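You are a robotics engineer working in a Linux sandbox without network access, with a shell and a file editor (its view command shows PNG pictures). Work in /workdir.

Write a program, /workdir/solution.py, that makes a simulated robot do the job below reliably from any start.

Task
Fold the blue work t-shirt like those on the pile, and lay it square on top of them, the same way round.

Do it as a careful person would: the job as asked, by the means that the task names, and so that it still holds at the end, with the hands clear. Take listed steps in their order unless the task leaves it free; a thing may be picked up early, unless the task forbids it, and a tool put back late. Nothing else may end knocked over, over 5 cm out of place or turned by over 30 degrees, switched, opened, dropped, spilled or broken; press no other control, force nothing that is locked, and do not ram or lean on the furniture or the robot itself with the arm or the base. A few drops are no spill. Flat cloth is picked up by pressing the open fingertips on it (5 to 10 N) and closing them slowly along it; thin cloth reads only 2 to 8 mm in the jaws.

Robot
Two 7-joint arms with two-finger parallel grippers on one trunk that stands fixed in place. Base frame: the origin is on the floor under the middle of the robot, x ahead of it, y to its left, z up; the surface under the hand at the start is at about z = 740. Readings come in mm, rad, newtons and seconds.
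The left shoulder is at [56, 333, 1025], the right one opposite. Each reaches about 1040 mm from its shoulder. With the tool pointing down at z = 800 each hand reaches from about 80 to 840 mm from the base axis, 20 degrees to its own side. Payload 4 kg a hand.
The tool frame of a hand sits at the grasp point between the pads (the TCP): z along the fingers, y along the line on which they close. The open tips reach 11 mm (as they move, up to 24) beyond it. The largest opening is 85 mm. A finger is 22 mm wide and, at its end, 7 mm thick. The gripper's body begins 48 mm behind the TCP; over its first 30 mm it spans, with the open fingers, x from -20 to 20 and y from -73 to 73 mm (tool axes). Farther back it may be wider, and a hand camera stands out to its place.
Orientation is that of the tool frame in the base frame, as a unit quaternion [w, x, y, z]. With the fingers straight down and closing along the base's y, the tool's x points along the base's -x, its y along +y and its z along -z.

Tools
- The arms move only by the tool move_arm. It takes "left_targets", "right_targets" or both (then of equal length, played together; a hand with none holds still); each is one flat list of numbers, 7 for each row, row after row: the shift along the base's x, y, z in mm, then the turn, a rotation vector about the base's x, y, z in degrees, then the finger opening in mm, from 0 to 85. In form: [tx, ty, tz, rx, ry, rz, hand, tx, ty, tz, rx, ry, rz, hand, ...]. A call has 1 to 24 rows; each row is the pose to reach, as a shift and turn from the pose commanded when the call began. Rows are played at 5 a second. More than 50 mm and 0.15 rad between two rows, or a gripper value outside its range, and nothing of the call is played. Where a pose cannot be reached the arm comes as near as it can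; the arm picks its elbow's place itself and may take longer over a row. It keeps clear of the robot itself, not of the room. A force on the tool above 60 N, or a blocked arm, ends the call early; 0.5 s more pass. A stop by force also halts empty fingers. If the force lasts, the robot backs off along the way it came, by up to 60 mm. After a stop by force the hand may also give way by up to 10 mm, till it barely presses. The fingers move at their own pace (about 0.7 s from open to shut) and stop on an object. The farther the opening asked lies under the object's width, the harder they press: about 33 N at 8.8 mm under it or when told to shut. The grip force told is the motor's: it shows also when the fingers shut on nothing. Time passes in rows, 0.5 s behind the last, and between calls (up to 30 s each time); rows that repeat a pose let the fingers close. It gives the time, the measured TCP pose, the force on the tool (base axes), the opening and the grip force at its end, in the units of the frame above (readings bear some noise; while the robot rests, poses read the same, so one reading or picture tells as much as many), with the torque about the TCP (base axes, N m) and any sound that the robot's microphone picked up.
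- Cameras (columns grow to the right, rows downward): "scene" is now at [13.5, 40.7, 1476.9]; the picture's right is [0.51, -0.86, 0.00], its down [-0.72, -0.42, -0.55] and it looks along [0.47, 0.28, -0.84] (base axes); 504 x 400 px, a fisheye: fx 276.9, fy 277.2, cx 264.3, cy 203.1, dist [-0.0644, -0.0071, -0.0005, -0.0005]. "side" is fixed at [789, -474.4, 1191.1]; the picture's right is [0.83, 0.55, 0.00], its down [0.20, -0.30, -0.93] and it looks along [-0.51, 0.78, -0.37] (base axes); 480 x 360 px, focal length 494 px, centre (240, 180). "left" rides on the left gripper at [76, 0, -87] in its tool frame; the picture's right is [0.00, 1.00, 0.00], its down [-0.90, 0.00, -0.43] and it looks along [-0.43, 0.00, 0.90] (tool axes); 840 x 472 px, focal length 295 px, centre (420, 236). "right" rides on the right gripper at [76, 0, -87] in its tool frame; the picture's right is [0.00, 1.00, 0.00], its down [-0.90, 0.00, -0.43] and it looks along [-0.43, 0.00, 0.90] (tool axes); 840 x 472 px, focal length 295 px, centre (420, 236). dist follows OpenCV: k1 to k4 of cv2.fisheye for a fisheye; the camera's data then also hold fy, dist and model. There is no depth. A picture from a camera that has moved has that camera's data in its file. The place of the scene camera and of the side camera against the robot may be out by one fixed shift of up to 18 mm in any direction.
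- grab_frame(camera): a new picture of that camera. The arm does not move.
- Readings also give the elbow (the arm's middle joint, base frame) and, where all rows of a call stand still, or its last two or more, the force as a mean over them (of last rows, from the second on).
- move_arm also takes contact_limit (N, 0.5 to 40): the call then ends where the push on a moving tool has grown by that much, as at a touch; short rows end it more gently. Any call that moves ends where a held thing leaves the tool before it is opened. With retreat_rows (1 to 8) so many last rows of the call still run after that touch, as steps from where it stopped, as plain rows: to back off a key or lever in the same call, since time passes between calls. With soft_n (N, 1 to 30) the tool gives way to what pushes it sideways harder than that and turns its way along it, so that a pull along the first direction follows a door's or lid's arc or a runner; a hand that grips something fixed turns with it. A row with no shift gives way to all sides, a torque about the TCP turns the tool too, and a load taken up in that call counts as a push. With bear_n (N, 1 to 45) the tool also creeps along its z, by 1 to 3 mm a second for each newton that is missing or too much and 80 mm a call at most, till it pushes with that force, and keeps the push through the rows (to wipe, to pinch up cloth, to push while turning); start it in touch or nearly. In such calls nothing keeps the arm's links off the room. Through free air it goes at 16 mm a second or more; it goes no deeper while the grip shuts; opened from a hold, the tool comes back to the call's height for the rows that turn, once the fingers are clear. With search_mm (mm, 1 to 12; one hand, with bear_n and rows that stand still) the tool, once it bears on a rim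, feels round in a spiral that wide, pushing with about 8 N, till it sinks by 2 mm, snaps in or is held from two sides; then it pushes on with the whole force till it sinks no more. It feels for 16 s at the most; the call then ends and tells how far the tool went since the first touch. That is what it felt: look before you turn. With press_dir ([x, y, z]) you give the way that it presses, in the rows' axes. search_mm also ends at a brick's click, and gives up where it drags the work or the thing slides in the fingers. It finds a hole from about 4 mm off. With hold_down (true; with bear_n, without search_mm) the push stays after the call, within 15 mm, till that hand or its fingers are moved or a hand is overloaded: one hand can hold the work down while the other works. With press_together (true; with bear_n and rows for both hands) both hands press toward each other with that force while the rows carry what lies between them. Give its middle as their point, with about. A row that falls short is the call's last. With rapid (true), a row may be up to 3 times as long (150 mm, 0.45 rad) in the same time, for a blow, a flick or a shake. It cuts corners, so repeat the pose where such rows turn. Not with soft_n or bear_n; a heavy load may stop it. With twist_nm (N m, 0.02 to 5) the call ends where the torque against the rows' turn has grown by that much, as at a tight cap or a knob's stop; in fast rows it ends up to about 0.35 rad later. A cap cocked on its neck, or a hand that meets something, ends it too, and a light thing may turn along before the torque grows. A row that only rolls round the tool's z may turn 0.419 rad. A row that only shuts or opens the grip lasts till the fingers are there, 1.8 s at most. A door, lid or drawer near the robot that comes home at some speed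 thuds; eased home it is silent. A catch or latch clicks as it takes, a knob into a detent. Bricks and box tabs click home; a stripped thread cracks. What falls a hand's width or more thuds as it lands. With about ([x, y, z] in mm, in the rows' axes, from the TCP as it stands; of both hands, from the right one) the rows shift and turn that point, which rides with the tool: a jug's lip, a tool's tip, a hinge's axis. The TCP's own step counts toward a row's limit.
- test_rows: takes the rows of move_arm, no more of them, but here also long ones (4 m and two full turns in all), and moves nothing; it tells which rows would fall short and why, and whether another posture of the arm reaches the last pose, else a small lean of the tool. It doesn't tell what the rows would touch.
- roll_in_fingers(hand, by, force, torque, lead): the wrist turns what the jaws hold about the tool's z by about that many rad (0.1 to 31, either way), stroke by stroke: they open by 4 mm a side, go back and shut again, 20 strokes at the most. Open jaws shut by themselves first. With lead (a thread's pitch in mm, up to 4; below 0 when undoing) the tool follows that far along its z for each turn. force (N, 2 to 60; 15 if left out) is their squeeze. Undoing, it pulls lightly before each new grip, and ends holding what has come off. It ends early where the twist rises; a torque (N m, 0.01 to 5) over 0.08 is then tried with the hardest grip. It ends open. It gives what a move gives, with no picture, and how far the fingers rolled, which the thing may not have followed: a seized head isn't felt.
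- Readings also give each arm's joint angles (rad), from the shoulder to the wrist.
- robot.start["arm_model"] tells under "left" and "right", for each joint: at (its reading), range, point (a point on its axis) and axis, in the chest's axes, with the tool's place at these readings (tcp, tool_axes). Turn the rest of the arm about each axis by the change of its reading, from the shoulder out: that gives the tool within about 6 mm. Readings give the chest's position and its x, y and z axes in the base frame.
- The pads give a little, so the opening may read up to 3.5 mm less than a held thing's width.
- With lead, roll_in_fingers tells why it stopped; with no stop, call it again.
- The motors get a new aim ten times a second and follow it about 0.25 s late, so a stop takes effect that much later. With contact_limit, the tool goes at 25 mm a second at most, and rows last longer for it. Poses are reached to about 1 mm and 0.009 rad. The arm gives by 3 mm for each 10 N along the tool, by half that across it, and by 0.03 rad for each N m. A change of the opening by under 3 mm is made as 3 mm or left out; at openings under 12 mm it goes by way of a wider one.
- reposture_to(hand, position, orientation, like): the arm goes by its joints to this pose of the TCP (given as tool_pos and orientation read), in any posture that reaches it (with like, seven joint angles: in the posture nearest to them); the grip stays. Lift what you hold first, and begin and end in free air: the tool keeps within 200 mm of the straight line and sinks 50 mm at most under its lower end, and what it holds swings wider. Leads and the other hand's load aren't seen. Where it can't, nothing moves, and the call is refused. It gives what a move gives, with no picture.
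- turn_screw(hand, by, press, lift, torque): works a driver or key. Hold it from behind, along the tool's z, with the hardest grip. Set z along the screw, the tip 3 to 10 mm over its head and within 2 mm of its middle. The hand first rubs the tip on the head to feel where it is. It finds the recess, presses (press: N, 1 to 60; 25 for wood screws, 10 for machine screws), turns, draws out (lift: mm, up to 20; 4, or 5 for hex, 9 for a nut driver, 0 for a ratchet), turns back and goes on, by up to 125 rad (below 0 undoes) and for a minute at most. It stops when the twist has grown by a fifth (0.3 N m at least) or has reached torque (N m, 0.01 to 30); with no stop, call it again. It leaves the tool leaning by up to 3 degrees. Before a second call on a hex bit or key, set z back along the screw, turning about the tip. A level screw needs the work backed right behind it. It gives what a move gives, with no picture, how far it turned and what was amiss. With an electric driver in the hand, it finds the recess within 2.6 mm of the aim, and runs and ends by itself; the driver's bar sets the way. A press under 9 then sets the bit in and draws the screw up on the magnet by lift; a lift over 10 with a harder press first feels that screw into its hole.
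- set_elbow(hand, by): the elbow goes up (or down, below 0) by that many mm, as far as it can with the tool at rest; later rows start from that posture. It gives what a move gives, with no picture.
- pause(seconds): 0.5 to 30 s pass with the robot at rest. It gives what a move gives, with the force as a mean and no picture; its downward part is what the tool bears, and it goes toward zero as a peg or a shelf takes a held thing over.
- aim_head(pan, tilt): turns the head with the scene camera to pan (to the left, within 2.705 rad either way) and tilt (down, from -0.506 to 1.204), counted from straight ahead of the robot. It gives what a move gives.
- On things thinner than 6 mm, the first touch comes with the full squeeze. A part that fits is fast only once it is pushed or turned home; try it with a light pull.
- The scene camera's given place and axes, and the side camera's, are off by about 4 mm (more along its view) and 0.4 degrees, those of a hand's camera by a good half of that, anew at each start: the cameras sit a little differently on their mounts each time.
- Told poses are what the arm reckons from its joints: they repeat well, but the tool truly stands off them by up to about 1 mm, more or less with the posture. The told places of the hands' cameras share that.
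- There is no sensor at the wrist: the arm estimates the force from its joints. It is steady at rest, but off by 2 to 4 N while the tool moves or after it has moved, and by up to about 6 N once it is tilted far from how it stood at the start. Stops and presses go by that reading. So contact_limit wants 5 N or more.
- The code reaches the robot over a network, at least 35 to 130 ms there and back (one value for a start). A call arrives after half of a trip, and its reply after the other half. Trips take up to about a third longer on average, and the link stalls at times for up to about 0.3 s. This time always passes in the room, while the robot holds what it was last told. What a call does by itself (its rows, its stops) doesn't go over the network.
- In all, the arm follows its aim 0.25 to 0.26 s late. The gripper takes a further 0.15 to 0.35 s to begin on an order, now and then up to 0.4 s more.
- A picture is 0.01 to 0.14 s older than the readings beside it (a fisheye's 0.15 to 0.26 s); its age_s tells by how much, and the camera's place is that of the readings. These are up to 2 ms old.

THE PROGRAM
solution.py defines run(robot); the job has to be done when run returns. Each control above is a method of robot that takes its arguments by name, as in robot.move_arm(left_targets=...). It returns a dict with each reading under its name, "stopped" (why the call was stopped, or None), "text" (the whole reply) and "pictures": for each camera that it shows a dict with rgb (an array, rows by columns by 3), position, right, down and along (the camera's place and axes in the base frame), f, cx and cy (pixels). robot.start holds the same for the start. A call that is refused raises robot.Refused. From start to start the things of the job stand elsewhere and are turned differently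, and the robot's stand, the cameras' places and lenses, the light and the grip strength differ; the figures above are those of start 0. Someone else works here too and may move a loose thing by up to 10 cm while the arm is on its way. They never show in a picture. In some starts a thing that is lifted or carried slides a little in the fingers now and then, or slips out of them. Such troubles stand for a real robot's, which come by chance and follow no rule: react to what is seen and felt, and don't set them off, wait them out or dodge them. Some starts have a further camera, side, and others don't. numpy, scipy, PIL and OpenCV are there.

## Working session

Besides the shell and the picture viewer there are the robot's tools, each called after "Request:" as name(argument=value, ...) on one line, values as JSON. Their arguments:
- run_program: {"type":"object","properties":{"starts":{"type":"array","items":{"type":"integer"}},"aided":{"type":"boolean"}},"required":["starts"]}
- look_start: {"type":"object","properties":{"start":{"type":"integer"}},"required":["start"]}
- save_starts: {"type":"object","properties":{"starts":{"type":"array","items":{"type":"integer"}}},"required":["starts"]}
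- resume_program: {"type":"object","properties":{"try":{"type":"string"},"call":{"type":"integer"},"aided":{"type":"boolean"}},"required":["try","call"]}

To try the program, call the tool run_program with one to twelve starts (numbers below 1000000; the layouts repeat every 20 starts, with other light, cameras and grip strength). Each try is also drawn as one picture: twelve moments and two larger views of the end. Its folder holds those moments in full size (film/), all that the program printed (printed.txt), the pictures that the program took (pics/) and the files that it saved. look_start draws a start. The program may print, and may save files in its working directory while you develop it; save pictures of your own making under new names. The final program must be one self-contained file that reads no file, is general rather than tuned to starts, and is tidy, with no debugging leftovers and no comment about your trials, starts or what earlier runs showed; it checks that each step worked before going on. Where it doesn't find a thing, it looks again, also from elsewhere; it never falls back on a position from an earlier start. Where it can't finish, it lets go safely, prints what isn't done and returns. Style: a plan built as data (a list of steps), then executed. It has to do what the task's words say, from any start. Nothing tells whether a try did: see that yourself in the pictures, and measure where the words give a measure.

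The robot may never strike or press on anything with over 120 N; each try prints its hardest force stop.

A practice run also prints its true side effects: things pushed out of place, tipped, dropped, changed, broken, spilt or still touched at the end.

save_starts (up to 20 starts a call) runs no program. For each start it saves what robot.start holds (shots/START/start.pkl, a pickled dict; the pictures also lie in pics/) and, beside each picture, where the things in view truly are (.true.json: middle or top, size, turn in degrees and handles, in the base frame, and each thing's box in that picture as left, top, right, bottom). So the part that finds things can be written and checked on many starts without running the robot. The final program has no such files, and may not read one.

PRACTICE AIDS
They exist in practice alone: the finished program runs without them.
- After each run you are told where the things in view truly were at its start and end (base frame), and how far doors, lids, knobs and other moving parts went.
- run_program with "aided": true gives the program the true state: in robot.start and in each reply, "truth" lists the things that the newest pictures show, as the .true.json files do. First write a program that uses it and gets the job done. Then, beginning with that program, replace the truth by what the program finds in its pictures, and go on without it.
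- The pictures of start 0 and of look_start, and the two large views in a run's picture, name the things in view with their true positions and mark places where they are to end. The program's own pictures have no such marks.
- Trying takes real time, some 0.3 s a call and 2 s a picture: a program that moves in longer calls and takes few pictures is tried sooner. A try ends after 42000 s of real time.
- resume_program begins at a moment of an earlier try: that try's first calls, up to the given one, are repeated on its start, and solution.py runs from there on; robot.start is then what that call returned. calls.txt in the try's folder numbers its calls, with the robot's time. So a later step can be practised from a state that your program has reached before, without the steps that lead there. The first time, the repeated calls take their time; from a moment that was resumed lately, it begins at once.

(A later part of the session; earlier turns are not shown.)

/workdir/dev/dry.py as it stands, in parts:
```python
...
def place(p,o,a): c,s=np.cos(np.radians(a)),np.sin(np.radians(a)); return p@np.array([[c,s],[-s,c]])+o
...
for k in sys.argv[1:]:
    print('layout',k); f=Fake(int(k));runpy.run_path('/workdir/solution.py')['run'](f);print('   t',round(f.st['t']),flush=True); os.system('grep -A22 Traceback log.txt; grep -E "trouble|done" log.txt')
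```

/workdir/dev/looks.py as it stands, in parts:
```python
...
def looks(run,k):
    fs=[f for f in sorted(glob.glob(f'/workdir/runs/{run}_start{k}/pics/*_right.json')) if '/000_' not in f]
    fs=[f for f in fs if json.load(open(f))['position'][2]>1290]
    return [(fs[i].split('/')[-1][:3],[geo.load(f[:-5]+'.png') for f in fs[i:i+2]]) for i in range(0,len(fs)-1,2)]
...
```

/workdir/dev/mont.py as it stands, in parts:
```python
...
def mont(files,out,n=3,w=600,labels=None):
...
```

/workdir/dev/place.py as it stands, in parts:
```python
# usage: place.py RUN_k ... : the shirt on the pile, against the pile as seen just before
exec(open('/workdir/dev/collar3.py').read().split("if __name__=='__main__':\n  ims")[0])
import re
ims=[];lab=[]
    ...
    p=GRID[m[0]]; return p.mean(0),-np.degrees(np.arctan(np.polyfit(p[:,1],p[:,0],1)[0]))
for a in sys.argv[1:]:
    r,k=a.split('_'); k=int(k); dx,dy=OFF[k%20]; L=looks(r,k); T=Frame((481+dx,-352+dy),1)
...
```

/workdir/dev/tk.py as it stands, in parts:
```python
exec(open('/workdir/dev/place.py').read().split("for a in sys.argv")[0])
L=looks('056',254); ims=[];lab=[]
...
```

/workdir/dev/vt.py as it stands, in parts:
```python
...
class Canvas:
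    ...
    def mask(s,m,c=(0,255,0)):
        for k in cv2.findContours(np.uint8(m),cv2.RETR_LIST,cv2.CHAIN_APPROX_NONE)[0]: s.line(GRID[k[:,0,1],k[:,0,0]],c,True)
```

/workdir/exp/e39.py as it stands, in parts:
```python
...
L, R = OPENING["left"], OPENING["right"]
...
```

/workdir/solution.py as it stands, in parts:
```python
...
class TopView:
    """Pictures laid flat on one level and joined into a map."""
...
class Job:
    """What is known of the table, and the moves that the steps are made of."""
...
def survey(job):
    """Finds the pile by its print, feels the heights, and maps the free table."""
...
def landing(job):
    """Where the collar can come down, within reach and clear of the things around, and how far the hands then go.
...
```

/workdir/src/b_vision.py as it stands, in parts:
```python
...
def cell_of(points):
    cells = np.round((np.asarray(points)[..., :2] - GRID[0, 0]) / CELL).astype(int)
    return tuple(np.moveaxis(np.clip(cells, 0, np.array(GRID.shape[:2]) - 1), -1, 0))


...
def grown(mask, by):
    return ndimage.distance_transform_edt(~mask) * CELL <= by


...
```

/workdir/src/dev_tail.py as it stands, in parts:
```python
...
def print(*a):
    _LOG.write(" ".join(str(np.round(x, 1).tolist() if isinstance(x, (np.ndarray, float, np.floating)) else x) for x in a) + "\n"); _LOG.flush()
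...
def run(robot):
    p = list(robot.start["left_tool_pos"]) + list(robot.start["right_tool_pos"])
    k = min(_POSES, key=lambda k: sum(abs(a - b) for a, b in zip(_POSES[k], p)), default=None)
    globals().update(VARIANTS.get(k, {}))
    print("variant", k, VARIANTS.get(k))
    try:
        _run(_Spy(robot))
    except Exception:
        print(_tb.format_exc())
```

View /workdir/v/p057.png

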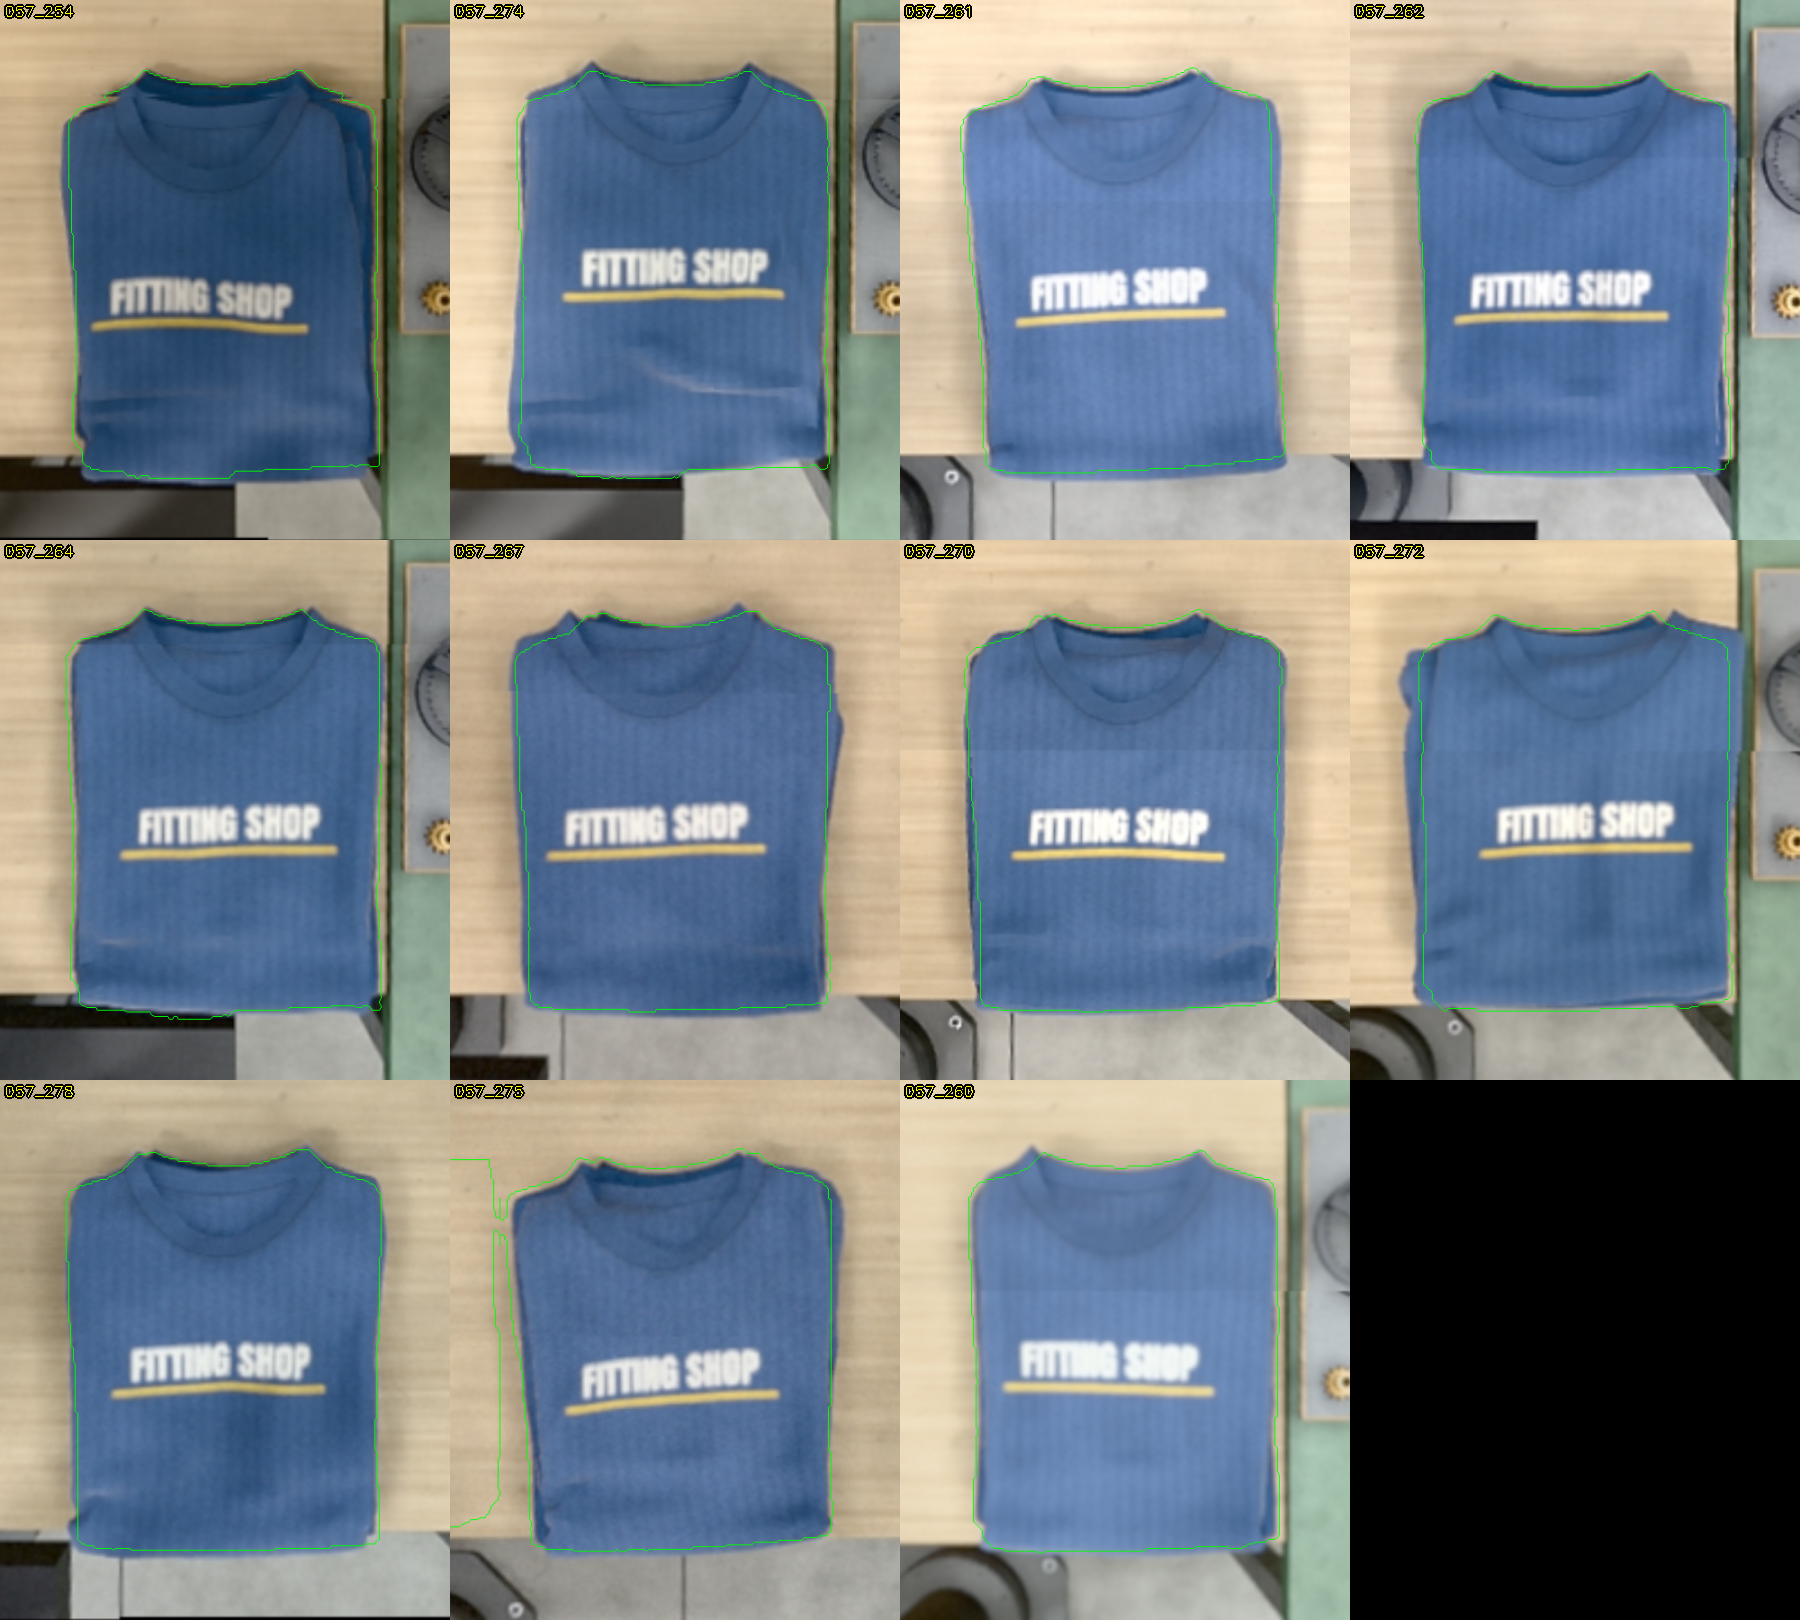

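View /workdir/v/m.png

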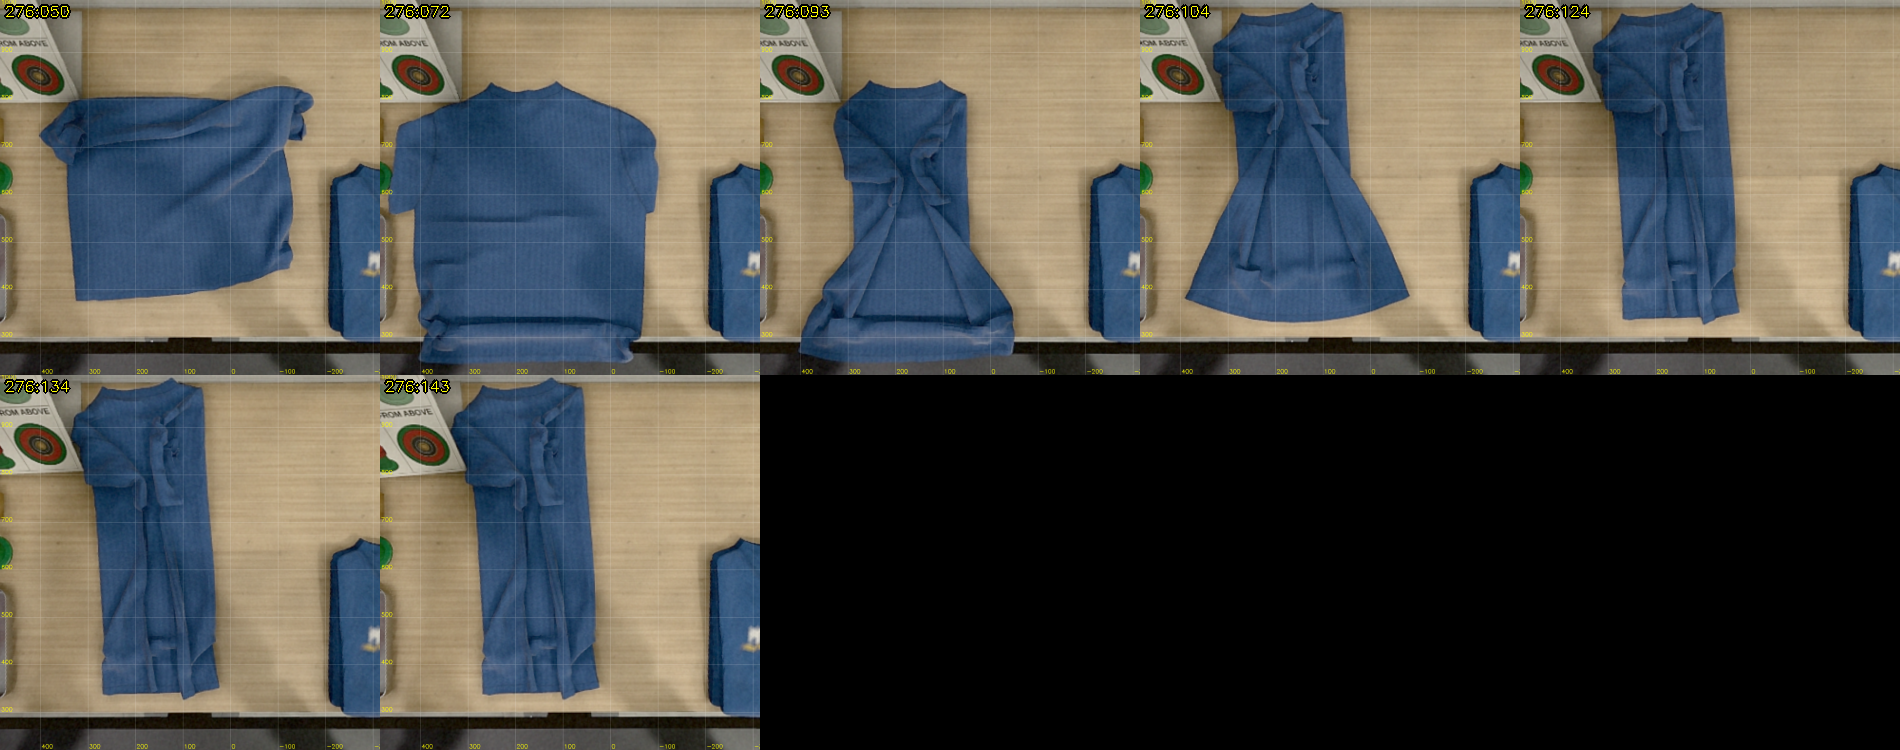

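View /workdir/runs/057_start276/film.png

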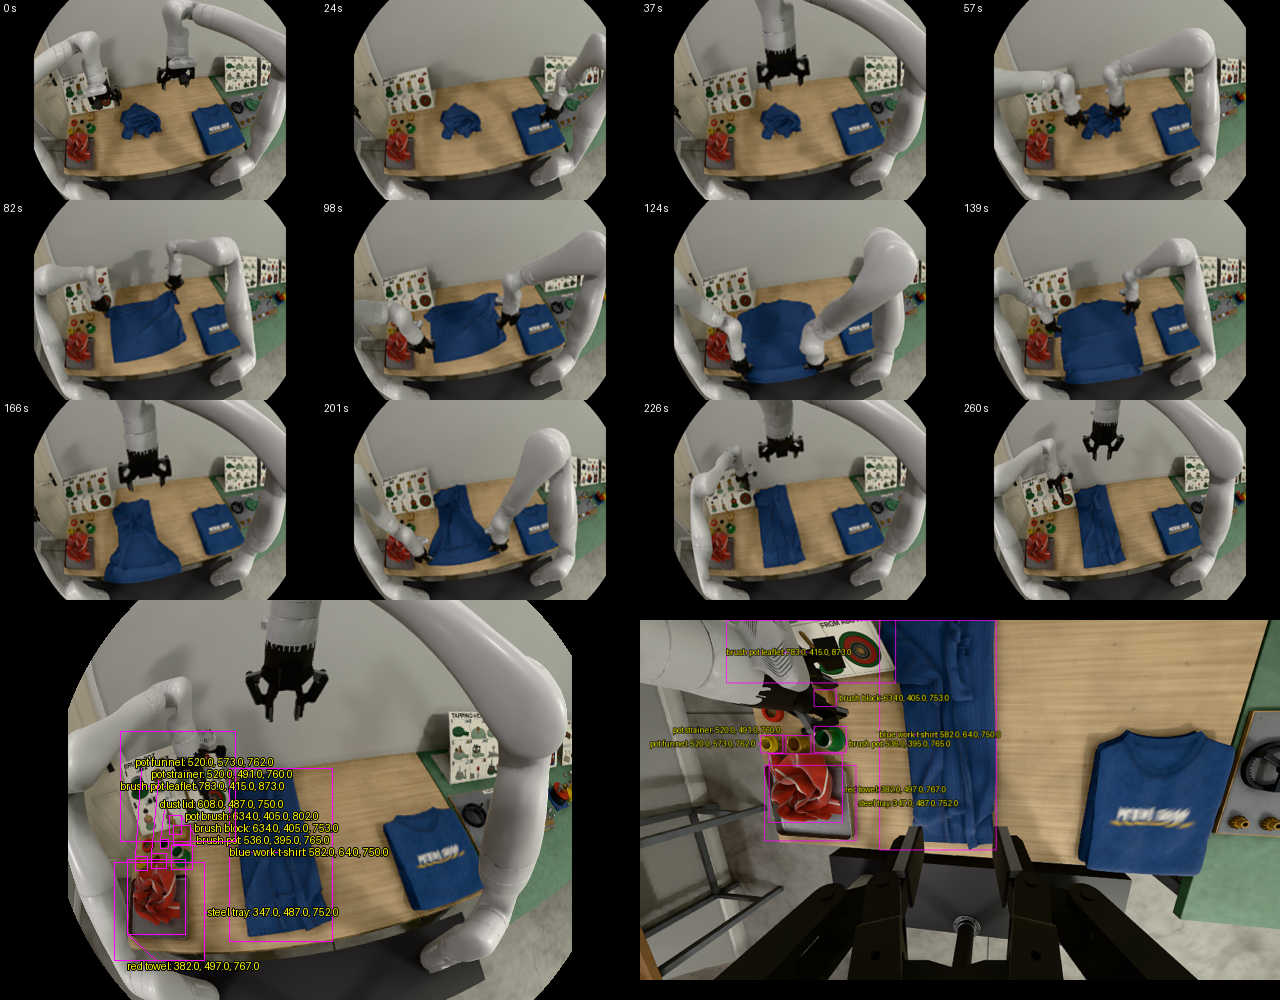

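```bash
cd /workdir; grep -H "trouble" runs/04[5-9]_*/printed.txt runs/05*/printed.txt runs/05*/log.txt | cut -c1-170; cat > dev/surv.py <<'E'
# replays the survey on a try's pictures
exec(open('/workdir/dev/place.py').read().split("for a in sys.argv")[0])
import importlib.util
from multiprocessing import Pool
spec=importlib.util.spec_from_file_location('sol',os.environ.get('SOL','/workdir/solution.py')); S=importlib.util.module_from_spec(spec); spec.loader.exec_module(S)
class A:
    class robot: start={'left_tool_pos':[0,0,0],'right_tool_pos':[0,0,0]}
    def __init__(s,r): pass
    def unwind(s,*a): pass
S.Arms=A
def replay(a):
    r,k=a.split('_'); k=int(k); L=looks(r,k); it=iter(L)
    job=S.Job(None); job.take_pictures=lambda y: next(it)[1]; hs=iter([778.5,741]); job.feel_height=lambda *a: next(hs)
    S.survey(job); return job,L
def one(a):
  try:
    dx,dy=OFF[int(a.split('_')[1])%20]; job,L=replay(a); f,end=S.landing(job)
    c=Canvas(TopView(L[2][1],745).rgb,250+dx,1050+dx,-350+dy,600+dy,0.5,0.7); c.mask(job.room>0)
    return f'{a} near {job.near-dx:.0f} far {job.far-dx:.0f} left {job.left-dy:.0f} right {job.right-dy:.0f} land {np.round(f.origin-[dx,dy])} {f.angle:.0f} {end:.0f}',c.im
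  except Exception as e: return a+' '+repr(e),None
if __name__=='__main__':
  with Pool(8) as p:
    for a,(o,im) in zip(sys.argv[1:],p.imap(one,sys.argv[1:])):
        print(o,flush=True)
        if im is not None: ims.append(im); lab.append(a)
  mont(ims,'/workdir/v/m.png',min(len(ims),int(os.environ.get('C',6))),int(os.environ.get('W',320)),lab)
E
python3 dev/surv.py $(ls -d runs/057_* runs/056_* | sed 's/runs\///; s/start//')
```

```text
runs/048_start218/printed.txt:trouble: an arm did not get through (42 mm short)
runs/048_start218/printed.txt:trouble: an arm did not get through (871 mm short)
runs/048_start218/printed.txt:trouble: an arm did not get through (177 mm short)
runs/052_start220/printed.txt:trouble: the cloth did not come into the fingers
runs/052_start220/printed.txt:trouble: the cloth did not come into the fingers
runs/057_start276/printed.txt:trouble: an arm did not get through (stopped in row 3 (left hand): the force on the tool passed its limit at 72 N (the readings are from aft
runs/057_start276/printed.txt:trouble: an arm did not get through (stopped in row 3 (left hand): the force on the tool passed its limit at 90 N (the readings are from aft
runs/057_start276/printed.txt:trouble: an arm did not get through (stopped in row 2 (left hand): the force on the tool passed its limit at 84 N (the readings are from aft
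runs/054_start217/log.txt:trouble: an arm did not get through (54 mm short)
runs/054_start217/log.txt:trouble: an arm did not get through (56 mm short)
runs/054_start217/log.txt:trouble: an arm did not get through (56 mm short)
runs/054_start231/log.txt:trouble: the cloth did not come into the fingers
runs/054_start231/log.txt:trouble: the cloth did not come into the fingers
runs/054_start231/log.txt:trouble: the cloth did not come into the fingers
056_240 near 294 far 987 left 464 right -204 land [784. 130.] 0 -554
056_243 near 297 far 990 left 465 right -205 land [787. 130.] 0 -557
056_245 near 296 far 987 left 468 right -201 land [926.  18.] -3 -630
056_246 near 298 far 991 left 449 right -208 land [788. 120.] 0 -508
056_248 near 298 far 991 left 450 right -204 land [788. 123.] 0 -558
056_249 near 303 far 998 left 468 right -202 land [933.  23.] -3 -630
056_251 near 296 far 989 left 464 right -205 land [786. 129.] 0 -556
056_253 near 299 far 996 left 453 right -203 land [789. 125.] 0 -559
056_254 near 296 far 985 left 451 right -198 land [896.   7.] -5 -596
056_255 near 299 far 984 left 473 right -205 land [789. 154.] 0 -609
056_257 near 297 far 990 left 470 right -203 land [787. 133.] 0 -557
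056_259 near 298 far 995 left 457 right -204 land [918.  37.] -1 -626
057_254 near 296 far 987 left 451 right -199 land [806. 186.] 0 -520
057_260 near 294 far 993 left 467 right -204 land [784. 132.] 0 -554
057_261 near 297 far 988 left 467 right -204 land [787. 132.] 0 -557
057_262 near 299 far 992 left 463 right -207 land [789. 128.] 0 -509
057_264 near 301 far 1000 left 472 right -198 land [931.  22.] -3 -630
057_267 near 298 far 995 left 454 right -204 land [788. 125.] 0 -508
057_270 near 298 far 991 left 447 right -206 land [788. 121.] 0 -558
057_272 near 299 far 994 left 465 right -205 land [789. 130.] 0 -559
057_274 near 299 far 998 left 473 right -200 land [929.  22.] -3 -630
057_275 near 295 far 980 left 470 right -209 land [785. 150.] 0 -605
057_276 near 301 far 994 left 454 right -200 land [811. 177.] 0 -520
057_278 near 299 far 992 left 470 right -204 land [929.  23.] -3 -630
```

View /workdir/v/m.png

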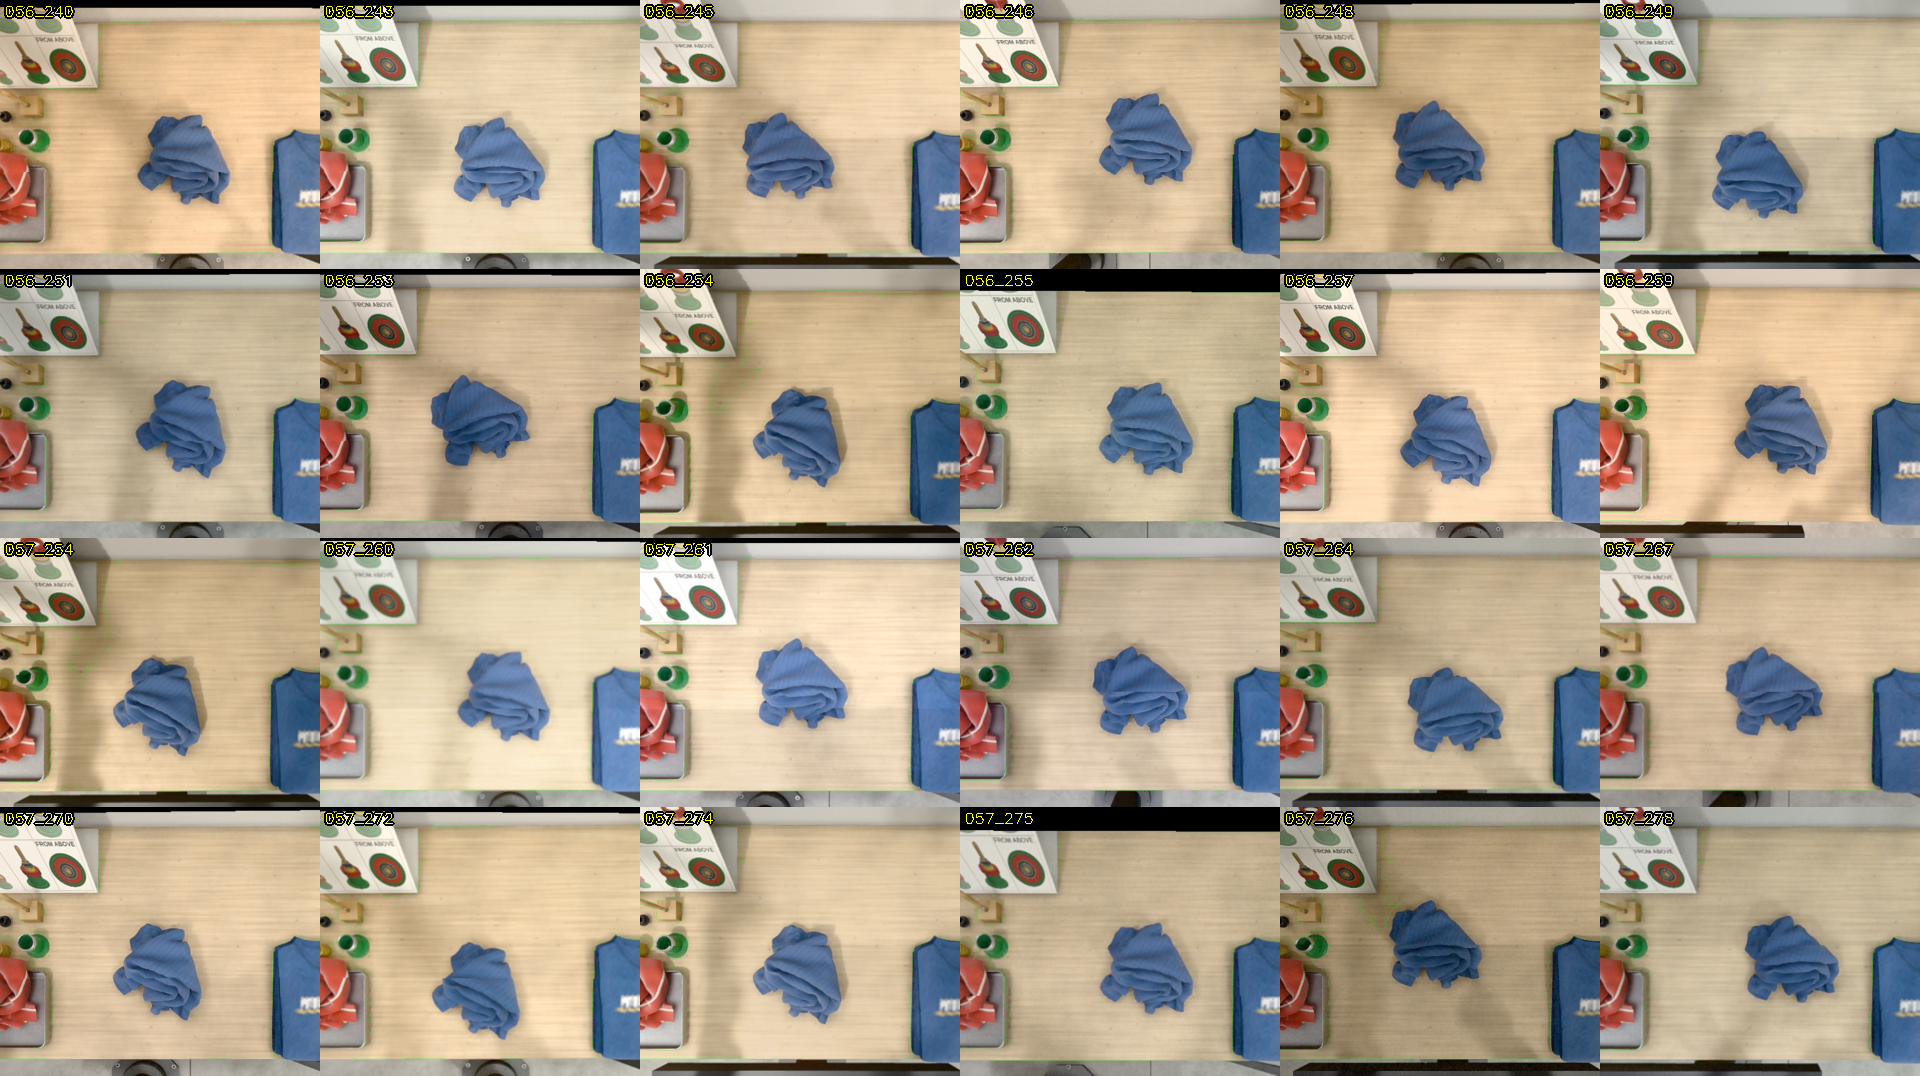

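```bash
cd /workdir; cat > dev/surv2.py <<'E'
exec(open('/workdir/dev/surv.py').read().split("def one(a)")[0])
for a in sys.argv[1:]:
    dx,dy=OFF[int(a.split('_')[1])%20]; job,L=replay(a); v=S.TopView(L[2][1],745)
    hue=v.rgb[...,0]/(v.rgb[...,1]+10); ring=grown(job.shirt.mask,40)&~grown(v.cloth,10)&v.seen
    im=v.rgb.copy(); im[job.room==0]=im[job.room==0]*0.5+[120,0,0]
    d1=v.warmth-np.median(v.warmth[ring]); d2=hue-np.median(hue[ring])
    def col(d,s): return np.clip(np.dstack([128+d/s*64,128-abs(d)/s*30,128-d/s*64]),0,255)
    for x in (im,col(d1,0.07),col(d2,0.12)):
        ims.append(Canvas(np.float32(x),250+dx,1050+dx,-350+dy,600+dy,0.7,0.7).im); lab.append(a)
    print(a,'ring',np.median(v.rgb[ring],0),np.median(v.warmth[ring]).round(3),np.median(hue[ring]).round(3))
    for p in ((720,340),(700,380),(760,300),(900,290),(650,400)):
        c=cell_of(np.array(p)+[dx,dy]); sl=(slice(c[0]-4,c[0]+5),slice(c[1]-4,c[1]+5)); print('  ',p,v.rgb[sl].mean((0,1)).round(),d1[sl].mean().round(3),d1[sl].std().round(3),d2[sl].mean().round(3),d2[sl].std().round(3))
mont(ims,'/workdir/v/m.png',3,560,lab)
E
python3 dev/surv2.py 057_254 057_276 056_253
```

```text
057_254 ring [193.1836  161.32373 117.31348] 0.232 1.129
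   (720, 340) [119.  95.  57.] 0.082 0.011 0.003 0.007
   (700, 380) [125. 100.  62.] 0.074 0.012 0.005 0.006
   (760, 300) [118.  95.  58.] 0.077 0.017 -0.004 0.012
   (900, 290) [130. 104.  64.] 0.078 0.03 0.01 0.008
   (650, 400) [146. 119.  79.] 0.043 0.011 0.004 0.007
057_276 ring [128.65625  106.95996   75.342285] 0.238 1.099
   (720, 340) [108.  88.  55.] 0.05 0.014 0.012 0.011
   (700, 380) [114.  93.  60.] 0.04 0.013 0.012 0.013
   (760, 300) [92. 73. 42.] 0.089 0.022 0.011 0.02
   (900, 290) [110.  88.  54.] 0.072 0.034 0.025 0.019
   (650, 400) [126. 104.  70.] 0.02 0.014 0.008 0.015
056_253 ring [168.46387 139.68652 104.92285] 0.216 1.125
   (720, 340) [169. 139. 102.] 0.012 0.007 0.006 0.008
   (700, 380) [182. 150. 112.] 0.005 0.007 0.008 0.006
   (760, 300) [146. 119.  84.] 0.032 0.014 0.009 0.012
   (900, 290) [151. 121.  83.] 0.055 0.026 0.029 0.018
   (650, 400) [194. 161. 122.] -0.001 0.007 0.007 0.005
```

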